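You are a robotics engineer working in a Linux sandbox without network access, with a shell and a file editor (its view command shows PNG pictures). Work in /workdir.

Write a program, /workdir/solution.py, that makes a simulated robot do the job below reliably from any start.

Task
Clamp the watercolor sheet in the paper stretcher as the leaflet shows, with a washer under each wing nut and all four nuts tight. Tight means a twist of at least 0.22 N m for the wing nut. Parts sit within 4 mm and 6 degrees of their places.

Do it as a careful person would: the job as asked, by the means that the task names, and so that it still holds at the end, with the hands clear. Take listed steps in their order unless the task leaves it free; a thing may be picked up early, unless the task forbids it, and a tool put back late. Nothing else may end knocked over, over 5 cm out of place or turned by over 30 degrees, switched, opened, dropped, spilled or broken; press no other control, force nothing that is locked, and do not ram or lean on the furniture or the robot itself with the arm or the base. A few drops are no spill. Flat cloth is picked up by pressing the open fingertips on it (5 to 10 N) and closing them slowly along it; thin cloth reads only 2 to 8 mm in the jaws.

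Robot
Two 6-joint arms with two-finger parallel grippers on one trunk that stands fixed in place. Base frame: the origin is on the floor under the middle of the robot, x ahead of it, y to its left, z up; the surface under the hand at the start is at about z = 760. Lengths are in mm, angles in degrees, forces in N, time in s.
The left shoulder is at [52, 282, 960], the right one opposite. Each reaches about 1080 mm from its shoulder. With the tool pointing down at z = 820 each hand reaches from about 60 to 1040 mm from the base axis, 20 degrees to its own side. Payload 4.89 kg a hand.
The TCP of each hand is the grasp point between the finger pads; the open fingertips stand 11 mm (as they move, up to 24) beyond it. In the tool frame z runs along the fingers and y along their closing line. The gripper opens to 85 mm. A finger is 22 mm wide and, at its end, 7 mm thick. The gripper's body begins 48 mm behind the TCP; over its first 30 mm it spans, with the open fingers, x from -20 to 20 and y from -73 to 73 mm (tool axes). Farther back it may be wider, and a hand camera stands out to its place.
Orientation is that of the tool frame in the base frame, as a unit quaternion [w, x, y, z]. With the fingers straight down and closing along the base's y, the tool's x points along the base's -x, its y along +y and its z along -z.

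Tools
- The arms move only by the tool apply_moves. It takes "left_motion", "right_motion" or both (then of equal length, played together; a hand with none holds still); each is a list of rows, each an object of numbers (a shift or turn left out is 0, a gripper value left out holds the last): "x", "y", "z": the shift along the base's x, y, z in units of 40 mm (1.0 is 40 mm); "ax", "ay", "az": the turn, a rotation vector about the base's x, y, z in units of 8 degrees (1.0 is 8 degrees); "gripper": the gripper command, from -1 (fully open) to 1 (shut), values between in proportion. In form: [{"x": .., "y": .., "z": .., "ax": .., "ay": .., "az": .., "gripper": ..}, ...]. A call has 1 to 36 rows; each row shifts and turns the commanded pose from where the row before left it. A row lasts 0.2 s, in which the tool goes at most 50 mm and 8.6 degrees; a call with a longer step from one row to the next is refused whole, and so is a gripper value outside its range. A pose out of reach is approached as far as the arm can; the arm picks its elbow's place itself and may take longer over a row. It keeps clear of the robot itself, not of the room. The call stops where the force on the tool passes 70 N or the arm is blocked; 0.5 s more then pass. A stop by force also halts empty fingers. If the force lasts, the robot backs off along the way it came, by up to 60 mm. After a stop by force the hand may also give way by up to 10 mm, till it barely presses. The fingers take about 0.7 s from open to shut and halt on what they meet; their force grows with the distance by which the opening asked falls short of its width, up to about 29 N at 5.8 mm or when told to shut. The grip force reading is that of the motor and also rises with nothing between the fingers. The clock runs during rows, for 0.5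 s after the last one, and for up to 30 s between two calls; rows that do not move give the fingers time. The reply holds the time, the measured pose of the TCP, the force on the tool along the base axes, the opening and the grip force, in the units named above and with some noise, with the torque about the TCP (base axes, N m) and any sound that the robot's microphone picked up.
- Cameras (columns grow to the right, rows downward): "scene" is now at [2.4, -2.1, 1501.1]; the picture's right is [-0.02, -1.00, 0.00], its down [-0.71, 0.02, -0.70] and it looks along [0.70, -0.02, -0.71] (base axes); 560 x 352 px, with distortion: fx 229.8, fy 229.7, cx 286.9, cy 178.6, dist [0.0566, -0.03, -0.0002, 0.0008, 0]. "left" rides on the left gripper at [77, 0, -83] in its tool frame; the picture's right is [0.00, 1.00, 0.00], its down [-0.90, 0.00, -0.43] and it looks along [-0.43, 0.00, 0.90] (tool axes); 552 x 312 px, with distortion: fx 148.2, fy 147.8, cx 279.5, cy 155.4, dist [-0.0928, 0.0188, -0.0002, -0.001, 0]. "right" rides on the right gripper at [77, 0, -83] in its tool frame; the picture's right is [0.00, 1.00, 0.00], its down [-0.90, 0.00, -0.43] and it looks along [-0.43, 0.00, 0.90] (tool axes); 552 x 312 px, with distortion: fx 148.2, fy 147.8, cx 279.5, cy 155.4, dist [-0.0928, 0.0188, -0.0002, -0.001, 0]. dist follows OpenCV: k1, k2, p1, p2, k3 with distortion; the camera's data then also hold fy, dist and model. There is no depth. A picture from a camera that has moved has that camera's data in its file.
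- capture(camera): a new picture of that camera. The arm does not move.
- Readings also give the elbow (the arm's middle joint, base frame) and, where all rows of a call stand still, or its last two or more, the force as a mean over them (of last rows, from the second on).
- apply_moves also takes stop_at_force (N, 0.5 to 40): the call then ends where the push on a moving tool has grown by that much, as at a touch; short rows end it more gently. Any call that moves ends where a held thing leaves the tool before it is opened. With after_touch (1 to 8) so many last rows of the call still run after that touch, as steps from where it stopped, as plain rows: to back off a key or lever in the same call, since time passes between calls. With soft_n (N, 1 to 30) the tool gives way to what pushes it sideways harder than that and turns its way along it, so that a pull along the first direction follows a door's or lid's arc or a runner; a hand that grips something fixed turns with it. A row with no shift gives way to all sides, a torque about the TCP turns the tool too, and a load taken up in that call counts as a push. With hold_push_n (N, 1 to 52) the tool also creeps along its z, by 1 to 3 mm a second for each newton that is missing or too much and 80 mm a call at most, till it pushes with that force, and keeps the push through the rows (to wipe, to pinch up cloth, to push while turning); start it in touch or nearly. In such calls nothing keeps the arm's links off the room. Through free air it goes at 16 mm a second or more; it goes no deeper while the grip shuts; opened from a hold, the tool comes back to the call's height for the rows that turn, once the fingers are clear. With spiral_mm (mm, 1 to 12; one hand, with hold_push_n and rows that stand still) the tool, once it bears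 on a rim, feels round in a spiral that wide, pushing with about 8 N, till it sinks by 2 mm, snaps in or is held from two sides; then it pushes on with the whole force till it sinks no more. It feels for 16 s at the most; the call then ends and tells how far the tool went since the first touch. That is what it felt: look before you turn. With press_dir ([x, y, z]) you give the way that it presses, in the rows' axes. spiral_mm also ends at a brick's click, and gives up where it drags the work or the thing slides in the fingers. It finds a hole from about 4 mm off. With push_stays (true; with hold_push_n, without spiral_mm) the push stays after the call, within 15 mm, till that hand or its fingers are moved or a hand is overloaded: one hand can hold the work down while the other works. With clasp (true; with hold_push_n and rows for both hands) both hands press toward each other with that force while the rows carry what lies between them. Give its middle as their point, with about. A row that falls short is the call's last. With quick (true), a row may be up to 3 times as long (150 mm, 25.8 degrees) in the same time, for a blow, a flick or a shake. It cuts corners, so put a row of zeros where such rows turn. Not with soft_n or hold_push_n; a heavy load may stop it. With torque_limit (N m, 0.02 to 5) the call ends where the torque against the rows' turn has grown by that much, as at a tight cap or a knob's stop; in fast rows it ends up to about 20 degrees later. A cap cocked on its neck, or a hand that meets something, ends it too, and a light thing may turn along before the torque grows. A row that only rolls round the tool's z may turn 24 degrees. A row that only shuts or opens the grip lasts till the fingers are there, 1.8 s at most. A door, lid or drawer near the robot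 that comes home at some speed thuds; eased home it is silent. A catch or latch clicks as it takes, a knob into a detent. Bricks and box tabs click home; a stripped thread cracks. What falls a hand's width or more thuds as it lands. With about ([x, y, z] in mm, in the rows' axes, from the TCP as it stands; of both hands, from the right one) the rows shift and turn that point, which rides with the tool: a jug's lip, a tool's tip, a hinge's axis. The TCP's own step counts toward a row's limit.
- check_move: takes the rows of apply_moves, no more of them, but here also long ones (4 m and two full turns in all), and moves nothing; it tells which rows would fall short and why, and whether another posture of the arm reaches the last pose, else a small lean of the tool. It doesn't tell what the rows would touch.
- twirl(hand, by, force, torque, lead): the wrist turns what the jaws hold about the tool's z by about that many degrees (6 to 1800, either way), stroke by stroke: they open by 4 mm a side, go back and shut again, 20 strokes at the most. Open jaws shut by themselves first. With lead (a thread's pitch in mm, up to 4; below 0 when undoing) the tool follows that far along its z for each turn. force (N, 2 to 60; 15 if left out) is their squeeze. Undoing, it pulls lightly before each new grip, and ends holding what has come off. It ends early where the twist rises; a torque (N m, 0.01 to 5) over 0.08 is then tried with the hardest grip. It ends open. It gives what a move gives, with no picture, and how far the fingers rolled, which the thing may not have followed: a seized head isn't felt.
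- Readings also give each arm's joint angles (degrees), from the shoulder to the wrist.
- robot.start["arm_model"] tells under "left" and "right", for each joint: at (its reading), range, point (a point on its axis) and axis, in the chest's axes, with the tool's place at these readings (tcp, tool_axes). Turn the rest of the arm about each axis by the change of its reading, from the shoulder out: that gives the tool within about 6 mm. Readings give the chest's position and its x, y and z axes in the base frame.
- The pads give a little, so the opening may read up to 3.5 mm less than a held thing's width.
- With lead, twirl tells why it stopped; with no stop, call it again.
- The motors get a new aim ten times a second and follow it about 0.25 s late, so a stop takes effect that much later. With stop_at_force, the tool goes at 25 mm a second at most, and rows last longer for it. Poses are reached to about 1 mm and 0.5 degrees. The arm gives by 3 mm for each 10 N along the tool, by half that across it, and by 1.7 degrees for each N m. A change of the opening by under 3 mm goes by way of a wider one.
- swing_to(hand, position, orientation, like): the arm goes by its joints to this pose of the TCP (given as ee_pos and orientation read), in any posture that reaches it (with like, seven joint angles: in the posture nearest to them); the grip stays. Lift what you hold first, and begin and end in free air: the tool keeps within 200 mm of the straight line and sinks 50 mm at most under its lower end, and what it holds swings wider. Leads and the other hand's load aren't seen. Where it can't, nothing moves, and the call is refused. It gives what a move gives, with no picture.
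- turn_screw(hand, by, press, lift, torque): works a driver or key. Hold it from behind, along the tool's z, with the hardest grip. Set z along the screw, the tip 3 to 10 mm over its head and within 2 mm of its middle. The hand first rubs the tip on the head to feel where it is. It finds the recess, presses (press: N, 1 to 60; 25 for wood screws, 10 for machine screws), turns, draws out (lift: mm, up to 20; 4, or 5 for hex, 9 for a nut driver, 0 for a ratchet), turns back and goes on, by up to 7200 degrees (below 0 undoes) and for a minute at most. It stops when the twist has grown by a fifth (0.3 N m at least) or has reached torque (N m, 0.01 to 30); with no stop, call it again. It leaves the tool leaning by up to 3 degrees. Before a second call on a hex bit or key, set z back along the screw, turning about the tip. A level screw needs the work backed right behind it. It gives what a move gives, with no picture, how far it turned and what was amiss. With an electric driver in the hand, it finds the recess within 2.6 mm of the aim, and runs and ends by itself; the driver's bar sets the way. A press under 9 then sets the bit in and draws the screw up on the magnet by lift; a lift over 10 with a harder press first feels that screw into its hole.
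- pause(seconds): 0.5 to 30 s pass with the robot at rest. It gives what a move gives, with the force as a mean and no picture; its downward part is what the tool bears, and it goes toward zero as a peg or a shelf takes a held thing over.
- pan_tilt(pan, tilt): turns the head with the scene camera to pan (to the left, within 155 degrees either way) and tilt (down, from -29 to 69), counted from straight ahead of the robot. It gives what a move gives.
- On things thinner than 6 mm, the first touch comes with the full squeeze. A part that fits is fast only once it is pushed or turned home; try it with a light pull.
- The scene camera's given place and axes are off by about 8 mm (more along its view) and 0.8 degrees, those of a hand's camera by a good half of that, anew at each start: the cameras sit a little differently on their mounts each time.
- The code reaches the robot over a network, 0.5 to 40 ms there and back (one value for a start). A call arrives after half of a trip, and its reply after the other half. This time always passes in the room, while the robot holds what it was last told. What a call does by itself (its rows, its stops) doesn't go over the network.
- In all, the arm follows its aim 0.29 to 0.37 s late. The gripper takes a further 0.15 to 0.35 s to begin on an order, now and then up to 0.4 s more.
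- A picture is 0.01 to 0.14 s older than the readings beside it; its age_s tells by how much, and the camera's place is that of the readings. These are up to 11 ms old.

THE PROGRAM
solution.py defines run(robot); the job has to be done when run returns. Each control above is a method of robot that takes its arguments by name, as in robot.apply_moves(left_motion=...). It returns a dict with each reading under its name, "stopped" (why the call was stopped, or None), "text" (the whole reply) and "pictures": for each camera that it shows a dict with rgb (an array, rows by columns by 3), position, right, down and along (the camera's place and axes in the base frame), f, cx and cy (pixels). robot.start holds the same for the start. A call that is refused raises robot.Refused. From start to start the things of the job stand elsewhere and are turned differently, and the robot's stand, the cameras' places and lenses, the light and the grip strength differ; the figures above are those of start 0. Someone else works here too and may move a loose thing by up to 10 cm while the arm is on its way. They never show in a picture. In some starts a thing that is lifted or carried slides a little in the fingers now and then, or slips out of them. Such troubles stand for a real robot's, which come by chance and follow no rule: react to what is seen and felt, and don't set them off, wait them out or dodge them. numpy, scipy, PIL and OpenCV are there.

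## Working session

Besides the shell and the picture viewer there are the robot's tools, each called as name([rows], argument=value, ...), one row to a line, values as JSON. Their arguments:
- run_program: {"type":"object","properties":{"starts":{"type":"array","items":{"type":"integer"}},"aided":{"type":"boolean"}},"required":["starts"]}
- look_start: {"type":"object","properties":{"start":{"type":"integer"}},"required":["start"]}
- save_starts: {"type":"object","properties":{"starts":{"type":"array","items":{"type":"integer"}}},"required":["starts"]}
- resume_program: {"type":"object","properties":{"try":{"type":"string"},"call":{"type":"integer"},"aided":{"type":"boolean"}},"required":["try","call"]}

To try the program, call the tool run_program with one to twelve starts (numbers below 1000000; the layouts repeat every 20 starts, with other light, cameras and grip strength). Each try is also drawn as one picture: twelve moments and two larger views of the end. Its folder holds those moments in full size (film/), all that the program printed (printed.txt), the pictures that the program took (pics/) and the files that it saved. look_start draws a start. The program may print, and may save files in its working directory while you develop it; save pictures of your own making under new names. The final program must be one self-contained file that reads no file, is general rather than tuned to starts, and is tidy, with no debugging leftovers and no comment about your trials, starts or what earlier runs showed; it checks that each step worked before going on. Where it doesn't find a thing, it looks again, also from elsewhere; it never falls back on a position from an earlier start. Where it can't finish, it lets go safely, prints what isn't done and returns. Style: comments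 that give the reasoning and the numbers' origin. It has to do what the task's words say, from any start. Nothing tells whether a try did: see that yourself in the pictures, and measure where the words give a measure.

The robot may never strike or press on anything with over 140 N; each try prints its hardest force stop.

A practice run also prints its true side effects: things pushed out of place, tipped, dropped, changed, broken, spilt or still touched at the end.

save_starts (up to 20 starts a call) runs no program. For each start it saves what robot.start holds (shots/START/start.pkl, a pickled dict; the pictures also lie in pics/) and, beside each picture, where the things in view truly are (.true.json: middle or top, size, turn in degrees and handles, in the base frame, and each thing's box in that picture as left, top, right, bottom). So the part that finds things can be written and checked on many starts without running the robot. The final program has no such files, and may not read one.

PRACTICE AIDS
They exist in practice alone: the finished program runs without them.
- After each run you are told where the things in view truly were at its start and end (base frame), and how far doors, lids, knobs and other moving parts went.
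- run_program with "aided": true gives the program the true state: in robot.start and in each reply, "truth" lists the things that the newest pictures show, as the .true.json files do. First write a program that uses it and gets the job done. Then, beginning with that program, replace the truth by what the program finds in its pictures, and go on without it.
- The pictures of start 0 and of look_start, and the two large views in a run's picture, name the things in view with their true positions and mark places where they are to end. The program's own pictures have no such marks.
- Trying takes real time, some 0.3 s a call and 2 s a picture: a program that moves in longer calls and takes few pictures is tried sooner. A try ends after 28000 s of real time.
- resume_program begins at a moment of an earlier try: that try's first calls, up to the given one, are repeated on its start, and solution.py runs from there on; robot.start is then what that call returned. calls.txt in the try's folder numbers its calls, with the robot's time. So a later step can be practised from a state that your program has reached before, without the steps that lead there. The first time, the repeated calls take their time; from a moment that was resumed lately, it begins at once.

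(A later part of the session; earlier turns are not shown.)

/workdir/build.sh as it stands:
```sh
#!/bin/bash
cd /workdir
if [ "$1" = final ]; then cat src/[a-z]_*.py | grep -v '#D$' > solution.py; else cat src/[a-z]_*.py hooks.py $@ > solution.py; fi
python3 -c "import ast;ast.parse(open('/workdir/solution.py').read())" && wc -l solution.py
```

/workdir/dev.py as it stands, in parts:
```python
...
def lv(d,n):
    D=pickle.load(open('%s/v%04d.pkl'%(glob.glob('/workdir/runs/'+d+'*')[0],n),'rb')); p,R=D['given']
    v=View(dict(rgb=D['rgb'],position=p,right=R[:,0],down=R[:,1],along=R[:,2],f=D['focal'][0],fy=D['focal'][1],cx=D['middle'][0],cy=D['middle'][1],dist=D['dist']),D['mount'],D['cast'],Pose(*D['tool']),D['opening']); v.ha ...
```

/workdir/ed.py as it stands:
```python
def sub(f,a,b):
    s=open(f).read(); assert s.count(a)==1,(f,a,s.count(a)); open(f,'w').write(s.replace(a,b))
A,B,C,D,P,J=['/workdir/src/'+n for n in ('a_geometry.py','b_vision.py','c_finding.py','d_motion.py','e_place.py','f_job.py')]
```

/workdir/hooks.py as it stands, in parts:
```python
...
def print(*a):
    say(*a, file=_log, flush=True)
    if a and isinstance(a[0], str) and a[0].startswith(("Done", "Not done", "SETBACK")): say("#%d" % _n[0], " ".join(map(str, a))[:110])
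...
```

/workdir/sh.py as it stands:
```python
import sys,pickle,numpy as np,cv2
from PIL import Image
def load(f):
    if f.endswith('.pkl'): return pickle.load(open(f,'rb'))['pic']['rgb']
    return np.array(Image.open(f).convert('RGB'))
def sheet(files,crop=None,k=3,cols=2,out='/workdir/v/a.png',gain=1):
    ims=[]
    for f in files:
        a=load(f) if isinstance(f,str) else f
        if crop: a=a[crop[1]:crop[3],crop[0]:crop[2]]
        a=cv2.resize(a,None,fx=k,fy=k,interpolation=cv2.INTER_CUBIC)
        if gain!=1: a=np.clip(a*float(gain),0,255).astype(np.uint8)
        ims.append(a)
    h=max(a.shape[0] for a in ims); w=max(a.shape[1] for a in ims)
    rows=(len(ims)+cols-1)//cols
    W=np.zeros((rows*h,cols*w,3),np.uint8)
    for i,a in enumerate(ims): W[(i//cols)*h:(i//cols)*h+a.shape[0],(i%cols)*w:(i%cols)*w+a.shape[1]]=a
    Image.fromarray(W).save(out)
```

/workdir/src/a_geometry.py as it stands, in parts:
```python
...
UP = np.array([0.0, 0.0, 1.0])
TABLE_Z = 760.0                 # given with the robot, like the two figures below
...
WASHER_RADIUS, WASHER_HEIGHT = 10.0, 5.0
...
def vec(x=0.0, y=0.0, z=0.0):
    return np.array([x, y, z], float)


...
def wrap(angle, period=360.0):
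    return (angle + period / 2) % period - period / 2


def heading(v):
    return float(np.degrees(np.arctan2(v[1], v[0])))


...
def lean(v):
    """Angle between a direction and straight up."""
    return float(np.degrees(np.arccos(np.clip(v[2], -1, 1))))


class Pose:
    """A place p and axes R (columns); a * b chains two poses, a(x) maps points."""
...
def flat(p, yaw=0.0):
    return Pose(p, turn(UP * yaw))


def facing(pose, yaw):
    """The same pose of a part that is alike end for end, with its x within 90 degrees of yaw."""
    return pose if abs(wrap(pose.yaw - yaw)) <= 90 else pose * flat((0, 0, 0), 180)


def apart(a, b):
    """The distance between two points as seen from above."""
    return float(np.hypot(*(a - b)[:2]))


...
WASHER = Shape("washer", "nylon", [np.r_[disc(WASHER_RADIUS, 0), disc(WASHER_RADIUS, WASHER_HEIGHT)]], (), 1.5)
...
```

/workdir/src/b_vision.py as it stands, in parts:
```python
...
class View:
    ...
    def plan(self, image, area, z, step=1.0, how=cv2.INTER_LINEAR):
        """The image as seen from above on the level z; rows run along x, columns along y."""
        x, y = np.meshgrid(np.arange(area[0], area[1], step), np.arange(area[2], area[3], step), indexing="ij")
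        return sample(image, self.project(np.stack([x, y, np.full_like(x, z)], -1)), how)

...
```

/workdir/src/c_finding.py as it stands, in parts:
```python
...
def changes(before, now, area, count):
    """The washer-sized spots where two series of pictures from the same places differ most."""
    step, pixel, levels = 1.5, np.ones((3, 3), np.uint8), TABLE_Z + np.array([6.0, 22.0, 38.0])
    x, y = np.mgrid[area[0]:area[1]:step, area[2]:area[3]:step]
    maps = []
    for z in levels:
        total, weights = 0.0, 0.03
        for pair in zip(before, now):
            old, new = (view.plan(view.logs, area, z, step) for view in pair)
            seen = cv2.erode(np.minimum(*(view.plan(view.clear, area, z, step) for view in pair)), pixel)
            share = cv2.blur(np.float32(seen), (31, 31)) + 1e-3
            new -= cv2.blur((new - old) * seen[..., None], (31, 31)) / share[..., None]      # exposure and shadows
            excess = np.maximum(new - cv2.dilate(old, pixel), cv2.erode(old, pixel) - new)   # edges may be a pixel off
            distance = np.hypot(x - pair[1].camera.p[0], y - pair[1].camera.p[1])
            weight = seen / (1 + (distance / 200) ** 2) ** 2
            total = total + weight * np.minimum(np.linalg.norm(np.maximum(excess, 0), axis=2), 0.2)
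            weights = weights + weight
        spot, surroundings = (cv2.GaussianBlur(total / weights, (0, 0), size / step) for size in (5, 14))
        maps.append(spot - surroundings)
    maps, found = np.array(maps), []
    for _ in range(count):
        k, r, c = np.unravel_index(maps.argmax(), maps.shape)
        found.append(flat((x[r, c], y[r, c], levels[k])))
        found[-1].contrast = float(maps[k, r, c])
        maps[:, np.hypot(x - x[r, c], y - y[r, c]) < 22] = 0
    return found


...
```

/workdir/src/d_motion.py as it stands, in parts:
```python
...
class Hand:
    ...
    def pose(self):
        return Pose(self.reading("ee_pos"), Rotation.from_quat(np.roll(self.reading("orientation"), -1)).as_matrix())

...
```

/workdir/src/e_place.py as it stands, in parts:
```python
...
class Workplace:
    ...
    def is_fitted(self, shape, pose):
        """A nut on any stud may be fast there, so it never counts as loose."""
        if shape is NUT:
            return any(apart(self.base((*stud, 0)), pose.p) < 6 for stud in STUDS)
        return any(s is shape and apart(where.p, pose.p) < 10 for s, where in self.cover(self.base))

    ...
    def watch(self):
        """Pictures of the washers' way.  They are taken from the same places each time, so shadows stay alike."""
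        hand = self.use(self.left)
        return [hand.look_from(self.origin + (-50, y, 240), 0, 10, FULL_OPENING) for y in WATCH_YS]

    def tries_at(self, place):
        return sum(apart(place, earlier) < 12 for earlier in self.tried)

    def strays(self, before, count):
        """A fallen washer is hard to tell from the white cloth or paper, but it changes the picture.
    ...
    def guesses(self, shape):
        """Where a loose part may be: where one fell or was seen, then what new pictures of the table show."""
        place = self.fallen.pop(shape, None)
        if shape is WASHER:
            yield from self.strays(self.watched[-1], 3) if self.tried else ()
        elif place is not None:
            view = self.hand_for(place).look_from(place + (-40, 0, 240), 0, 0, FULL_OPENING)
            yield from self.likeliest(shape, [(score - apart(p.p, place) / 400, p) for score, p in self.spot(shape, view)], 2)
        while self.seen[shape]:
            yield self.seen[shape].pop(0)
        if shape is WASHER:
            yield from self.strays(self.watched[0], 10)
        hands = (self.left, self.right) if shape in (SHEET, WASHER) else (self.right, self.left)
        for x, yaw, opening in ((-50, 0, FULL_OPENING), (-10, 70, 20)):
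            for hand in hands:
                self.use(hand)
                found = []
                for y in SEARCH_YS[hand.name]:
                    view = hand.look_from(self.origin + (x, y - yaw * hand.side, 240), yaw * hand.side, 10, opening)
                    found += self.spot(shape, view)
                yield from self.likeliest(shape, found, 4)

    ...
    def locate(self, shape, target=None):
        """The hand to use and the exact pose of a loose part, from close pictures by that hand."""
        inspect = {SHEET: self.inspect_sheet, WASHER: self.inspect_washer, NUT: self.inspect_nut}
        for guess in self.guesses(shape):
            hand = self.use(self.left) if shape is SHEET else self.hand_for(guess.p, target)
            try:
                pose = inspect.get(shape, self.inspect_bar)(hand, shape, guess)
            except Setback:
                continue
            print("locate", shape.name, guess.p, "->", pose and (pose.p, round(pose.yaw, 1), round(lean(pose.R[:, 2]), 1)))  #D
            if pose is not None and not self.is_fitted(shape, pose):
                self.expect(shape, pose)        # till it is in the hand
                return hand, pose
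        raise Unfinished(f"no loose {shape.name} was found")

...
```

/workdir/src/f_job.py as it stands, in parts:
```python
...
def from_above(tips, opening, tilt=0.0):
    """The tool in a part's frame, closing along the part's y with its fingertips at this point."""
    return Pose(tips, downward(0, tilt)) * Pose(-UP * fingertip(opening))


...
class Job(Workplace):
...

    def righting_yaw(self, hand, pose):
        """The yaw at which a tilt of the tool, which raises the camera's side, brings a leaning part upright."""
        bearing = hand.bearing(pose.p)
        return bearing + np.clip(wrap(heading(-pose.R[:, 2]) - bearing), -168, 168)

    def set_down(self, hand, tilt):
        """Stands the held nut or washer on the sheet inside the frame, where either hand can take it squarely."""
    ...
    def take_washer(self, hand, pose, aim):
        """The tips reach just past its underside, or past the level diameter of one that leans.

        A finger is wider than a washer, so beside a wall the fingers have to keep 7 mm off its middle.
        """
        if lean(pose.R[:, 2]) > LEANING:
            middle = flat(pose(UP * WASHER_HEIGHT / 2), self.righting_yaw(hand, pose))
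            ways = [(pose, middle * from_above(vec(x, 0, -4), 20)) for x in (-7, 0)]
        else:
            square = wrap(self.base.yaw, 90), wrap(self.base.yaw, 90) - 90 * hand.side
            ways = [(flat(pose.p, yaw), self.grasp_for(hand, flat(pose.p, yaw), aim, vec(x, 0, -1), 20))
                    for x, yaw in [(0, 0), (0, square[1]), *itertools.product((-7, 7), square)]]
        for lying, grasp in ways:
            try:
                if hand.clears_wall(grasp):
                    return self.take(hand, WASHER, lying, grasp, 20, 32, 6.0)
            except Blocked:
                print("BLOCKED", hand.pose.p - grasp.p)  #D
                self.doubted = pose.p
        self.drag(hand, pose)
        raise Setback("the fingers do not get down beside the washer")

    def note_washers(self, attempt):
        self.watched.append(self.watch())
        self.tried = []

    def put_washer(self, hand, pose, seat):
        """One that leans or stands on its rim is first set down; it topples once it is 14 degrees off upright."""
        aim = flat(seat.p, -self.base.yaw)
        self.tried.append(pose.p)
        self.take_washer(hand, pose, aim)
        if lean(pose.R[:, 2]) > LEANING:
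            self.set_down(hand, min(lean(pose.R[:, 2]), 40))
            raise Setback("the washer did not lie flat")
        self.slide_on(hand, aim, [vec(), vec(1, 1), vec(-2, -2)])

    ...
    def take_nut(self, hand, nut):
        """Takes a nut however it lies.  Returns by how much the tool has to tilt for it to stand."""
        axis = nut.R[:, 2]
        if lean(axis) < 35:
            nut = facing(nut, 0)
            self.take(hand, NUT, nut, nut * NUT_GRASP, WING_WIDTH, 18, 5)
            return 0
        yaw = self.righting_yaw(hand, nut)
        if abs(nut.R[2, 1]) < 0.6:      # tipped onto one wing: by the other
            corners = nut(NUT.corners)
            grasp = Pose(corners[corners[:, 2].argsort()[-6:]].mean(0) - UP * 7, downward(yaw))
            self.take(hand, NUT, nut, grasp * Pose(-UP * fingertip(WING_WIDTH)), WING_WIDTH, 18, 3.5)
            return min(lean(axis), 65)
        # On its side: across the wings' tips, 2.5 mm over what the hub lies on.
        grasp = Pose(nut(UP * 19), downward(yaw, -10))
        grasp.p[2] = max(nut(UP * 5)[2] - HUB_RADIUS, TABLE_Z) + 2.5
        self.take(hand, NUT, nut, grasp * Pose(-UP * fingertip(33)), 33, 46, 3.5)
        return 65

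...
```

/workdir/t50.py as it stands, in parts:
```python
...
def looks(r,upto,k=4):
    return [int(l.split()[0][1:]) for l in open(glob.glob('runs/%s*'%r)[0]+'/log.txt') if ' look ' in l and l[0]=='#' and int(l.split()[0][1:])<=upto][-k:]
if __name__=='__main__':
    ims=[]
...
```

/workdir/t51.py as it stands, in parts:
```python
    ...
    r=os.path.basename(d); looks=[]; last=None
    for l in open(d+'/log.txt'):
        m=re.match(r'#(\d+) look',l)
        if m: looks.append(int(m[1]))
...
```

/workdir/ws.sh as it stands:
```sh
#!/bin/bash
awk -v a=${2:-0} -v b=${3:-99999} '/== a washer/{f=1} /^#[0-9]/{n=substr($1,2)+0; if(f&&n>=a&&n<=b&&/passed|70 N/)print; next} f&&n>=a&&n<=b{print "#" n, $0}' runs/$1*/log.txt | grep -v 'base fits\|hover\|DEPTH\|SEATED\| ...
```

```bash
cd /workdir && cat > t48.py <<'EOF'
from dev import *
import re
def cases():
    out=[]
    for d in sorted(glob.glob('runs/027_*')):
        r=os.path.basename(d); looks=[]; L=open(d+'/log.txt').read().split('\n'); ref=None; cur=None; nw=0
        for i,l in enumerate(L):
            m=re.match(r'#(\d+) look',l)
            if m: looks.append(int(m[1]))
            if l.startswith('== a washer'):
                nw+=1
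                if nw%2==0: ref=looks[-3:]
            if l.startswith('  changes'):
                cur=None
                if l.count('array')>=7: 
                    cur=[r,ref,looks[-3:],None,[np.array(eval(re.sub(r'\s+','',a))) for a,t in re.findall(r'array\((\[.*?\])\), [\d.]+, (\d)',l) if t!='0']]; out.append(cur)
            m=re.match(r'locate washer .* -> \(array\((\[.*?\])\)',l)
            if m and cur is not None and cur[3] is None:
                p=np.array(eval(m[1]))
                if p[2]!=775: cur[3]=p
    return [c for c in out if c[3] is not None]
def totals(before, now, area):
    step, pixel, levels = 1.5, np.ones((3, 3), np.uint8), TABLE_Z + np.array([6.0, 22.0, 38.0])
    x, y = np.mgrid[area[0]:area[1]:step, area[2]:area[3]:step]
    maps = []
    for z in levels:
        total, weights = 0.0, 0.03
        for pair in zip(before, now):
            old, new = (view.plan(view.logs, area, z, step) for view in pair)
            seen = cv2.erode(np.minimum(*(view.plan(view.clear, area, z, step) for view in pair)), pixel)
            share = cv2.blur(np.float32(seen), (31, 31)) + 1e-3
            new -= cv2.blur((new - old) * seen[..., None], (31, 31)) / share[..., None]
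            excess = np.maximum(new - cv2.dilate(old, pixel), cv2.erode(old, pixel) - new)
            distance = np.hypot(x - pair[1].camera.p[0], y - pair[1].camera.p[1])
            weight = seen / (1 + (distance / 200) ** 2) ** 2
            total = total + weight * np.minimum(np.linalg.norm(np.maximum(excess, 0), axis=2), 0.2)
            weights = weights + weight
        maps.append(np.float32(total/weights))
    return x,y,maps
if __name__=='__main__':
    D=[]
    for r,a,b,p,tried in cases():
        A=[lv(r,n) for n in a]; B=[lv(r,n) for n in b]
        o=A[2].camera.p+(50,-60,0); area=(o[0]-150,o[0]+140,o[1]-520,o[1]+260)
        D.append((r,b[0],p,tried,o,*totals(A,B,area)))
    pickle.dump(D,open('chg.pkl','wb')); print(len(D))
EOF
python3 t48.py && cat > t49.py <<'EOF'
from dev import *
D=pickle.load(open('chg.pkl','rb')); step=1.5
def G(m,s,border): return cv2.GaussianBlur(m,(0,0),s/step,borderType=border)
def v0(m): return G(m,5,cv2.BORDER_DEFAULT)-G(m,14,cv2.BORDER_DEFAULT)
def v1(m): return G(m,5,cv2.BORDER_CONSTANT)-G(m,14,cv2.BORDER_CONSTANT)
def ridge(s,d):
    n=int(d/step)+1; P=np.pad(s,n,mode='edge'); out=0
    for a in np.radians(np.arange(0,180,15)):
        i,j=int(round(d/step*np.cos(a))),int(round(d/step*np.sin(a)))
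        out=np.maximum(out,np.minimum(P[n+i:n+i+s.shape[0],n+j:n+j+s.shape[1]],P[n-i:n-i+s.shape[0],n-j:n-j+s.shape[1]]))
    return out
def v2(m,d=20):
    s=G(m,5,cv2.BORDER_CONSTANT); return s-np.maximum(G(m,14,cv2.BORDER_CONSTANT),ridge(s,d))
def v3(m):
    s=G(m,7,cv2.BORDER_CONSTANT)
    xx,yy,xy=(cv2.Sobel(s,-1,*k)/4 for k in ((2,0),(0,2),(1,1)))
    return -((xx+yy)/2+np.hypot((xx-yy)/2,xy))*60
def v4(m):
    s=G(m,5,cv2.BORDER_CONSTANT)
    return s-cv2.morphologyEx(s,cv2.MORPH_OPEN,np.ones((1,25),'u1'))*0.5-0.5*G(m,14,cv2.BORDER_CONSTANT)
for name,f in dict(v0=v0,v1=v1,v2=v2,v3=v3,v4=v4).items():
    ranks=[];marg=[]
    for r,n,p,tried,o,x,y,maps in D:
        M=np.array([f(m) for m in maps]); pk=[]
        for _ in range(14):
            k,a,b=np.unravel_index(M.argmax(),M.shape); q=vec(x[a,b],y[a,b]); pk.append((M[k,a,b]/(2 if any(apart(q,t)<12 for t in tried) and apart(q,p)>16 else 1),q))
            M[:,np.hypot(x-q[0],y-q[1])<22]=0
        pk.sort(key=lambda t:-t[0]); i=next((i for i,(s,q) in enumerate(pk) if apart(q,p)<16),14); ranks.append(i)
        if i<14: marg.append(pk[i][0]/max(s for s,q in pk if apart(q,p)>35))
    print(name,''.join('%x'%i for i in ranks),sum(ranks),np.round(np.percentile(marg,[10,25,50]),2))
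print([(r[-3:],n) for r,n,*_ in D])
EOF
python3 t49.py
```

```text
61
v0 112000ee00003000000e00102010000034200000ee20002200020be0eeeee 193 [0.78 1.   1.36]
v1 100000ee00000000000e00002010000067201000ee100001000107e1eeeee 185 [0.94 1.09 1.45]
v2 100000ee00000000000e00002010000022201000ee100001000106e1eeeee 175 [0.94 1.09 1.45]
v3 151000ee00004000010e0000201000002100e000ee101001000107e6eeeee 203 [0.88 1.05 1.35]
v4 111000ee00000000000e00002000000011101000ee000001000008e9eeeee 181 [0.91 1.13 1.47]
[('241', 278), ('241', 305), ('241', 331), ('241', 558), ('241', 629), ('241', 715), ('241', 779), ('241', 878), ('241', 952), ('243', 238), ('243', 284), ('243', 338), ('243', 447), ('243', 528), ('243', 616), ('243', 663), ('243', 757), ('244', 239), ('244', 318), ('244', 467), ('244', 619), ('244', 733), ('244', 804), ('246', 228), ('246', 338), ('246', 433), ('246', 465), ('246', 585), ('246', 698), ('247', 263), ('247', 373), ('247', 447), ('247', 492), ('247', 599), ('247', 675), ('247', 773), ('247', 809), ('249', 259), ('249', 333), ('249', 423), ('249', 473), ('249', 516), ('249', 589), ('249', 718), ('252', 250), ('252', 324), ('252', 407), ('252', 495), ('252', 610), ('255', 224), ('255', 268), ('255', 330), ('255', 542), ('255', 591), ('255', 744), ('255', 806), ('255', 988), ('255', 1052), ('255', 1118), ('255', 1181), ('255', 1244)]
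```

```bash
cd /workdir && cp -r src src_old9 && python3 - <<'EOF'
from ed import *
sub(C,'''        spot, surroundings = (cv2.GaussianBlur(total / weights, (0, 0), size / step) for size in (5, 14))
        maps.append(spot - surroundings)
''','''        spot, surroundings = (cv2.GaussianBlur(total / weights, (0, 0), size / step, borderType=cv2.BORDER_CONSTANT)
                              for size in (5, 14))
        streaks = cv2.morphologyEx(spot, cv2.MORPH_OPEN, np.ones((1, 25), np.uint8))         # as the table's edge makes
        maps.append(spot - (surroundings + streaks) / 2)
''')
sub(P,"yield from self.strays(self.watched[-1], 3) if self.tried else ()","yield from self.strays(self.watched[-1], 4) if self.tried else ()")
sub(P,'''            if pose is not None and not self.is_fitted(shape, pose):
''','''            # The leaflet shows all the parts too, and no hand could grip one that close to it.
            if pose is not None and pose.p[0] < hand.wall - 30 and not self.is_fitted(shape, pose):
''')
sub(J,'''            middle = flat(pose(UP * WASHER_HEIGHT / 2), self.righting_yaw(hand, pose))
            ways = [(pose, middle * from_above(vec(x, 0, -4), 20)) for x in (-7, 0)]
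''','''            middle = flat(pose(UP * WASHER_HEIGHT / 2), heading(pose.R[:, 2]))      # x runs down its slope
            ways = [(pose, facing(middle * Pose((x, 0, 0)), 0) * from_above(-UP * 4, 20)) for x in (7, 0)]
''')
sub(J,'''            self.set_down(hand, min(lean(pose.R[:, 2]), 40))
''','''            self.set_down(hand, 0 if lean(pose.R[:, 2]) < 55 else 60)
''')
sub(J,'''        """One that leans or stands on its rim is first set down; it topples once it is 14 degrees off upright."""
''','''        """One that leans is first set down, well off upright: on its rim it would stand up to 14 degrees."""
''')
sub(J,'''    def righting_yaw(self, hand, pose):
        """The yaw at which a tilt of the tool, which raises the camera's side, brings a leaning part upright."""
        bearing = hand.bearing(pose.p)
        return bearing + np.clip(wrap(heading(-pose.R[:, 2]) - bearing), -168, 168)

''','')
sub(J,'''        yaw = self.righting_yaw(hand, nut)
''','''        bearing = hand.bearing(nut.p)       # the tool can only tilt so that its camera rises, which sets its yaw
        yaw = bearing + np.clip(wrap(heading(-axis) - bearing), -168, 168)
''')
sub(J,'''        self.watched.append(self.watch())
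        self.tried = []
''','''        """Takes stock before a washer is moved, so that it can be found again if it falls."""
        self.watched.append(self.watch())
        self.seen[WASHER] = [pose for pose in self.seen[WASHER] if not self.tries_at(pose.p)]
        self.tried = []
''')
EOF
python3 - <<'EOF'
import json,glob,pickle,numpy as np
# how close do parts come to the leaflet?
for s in range(20):
    f=glob.glob(f'/workdir/shots/{s}/pics/*scene*.true.json')
    if not f: continue
    T=json.load(open(f[0])); T=T if isinstance(T,list) else T.get('things',T)
    sh=[t for t in T if 'sheet' in t['name']][0]; o=sh['centre'][0]-36
    print(s,[(t['name'][:9],round(t['centre'][0]-o)) for t in T if t['centre'][0]-o>95])
EOF
```

```text
0 []
1 []
2 [('long lap ', 102)]
3 []
4 [('long lap ', 101)]
5 []
6 []
7 []
8 []
9 [('long lap ', 106)]
10 []
11 [('long lap ', 107), ('wing nut', 98)]
12 []
13 []
14 []
15 [('long lap ', 98), ('watercolo', 256)]
16 []
17 []
18 []
19 [('long lap ', 111)]
```

```bash
cd /workdir && ./build.sh
```

```text
1967 solution.py
```

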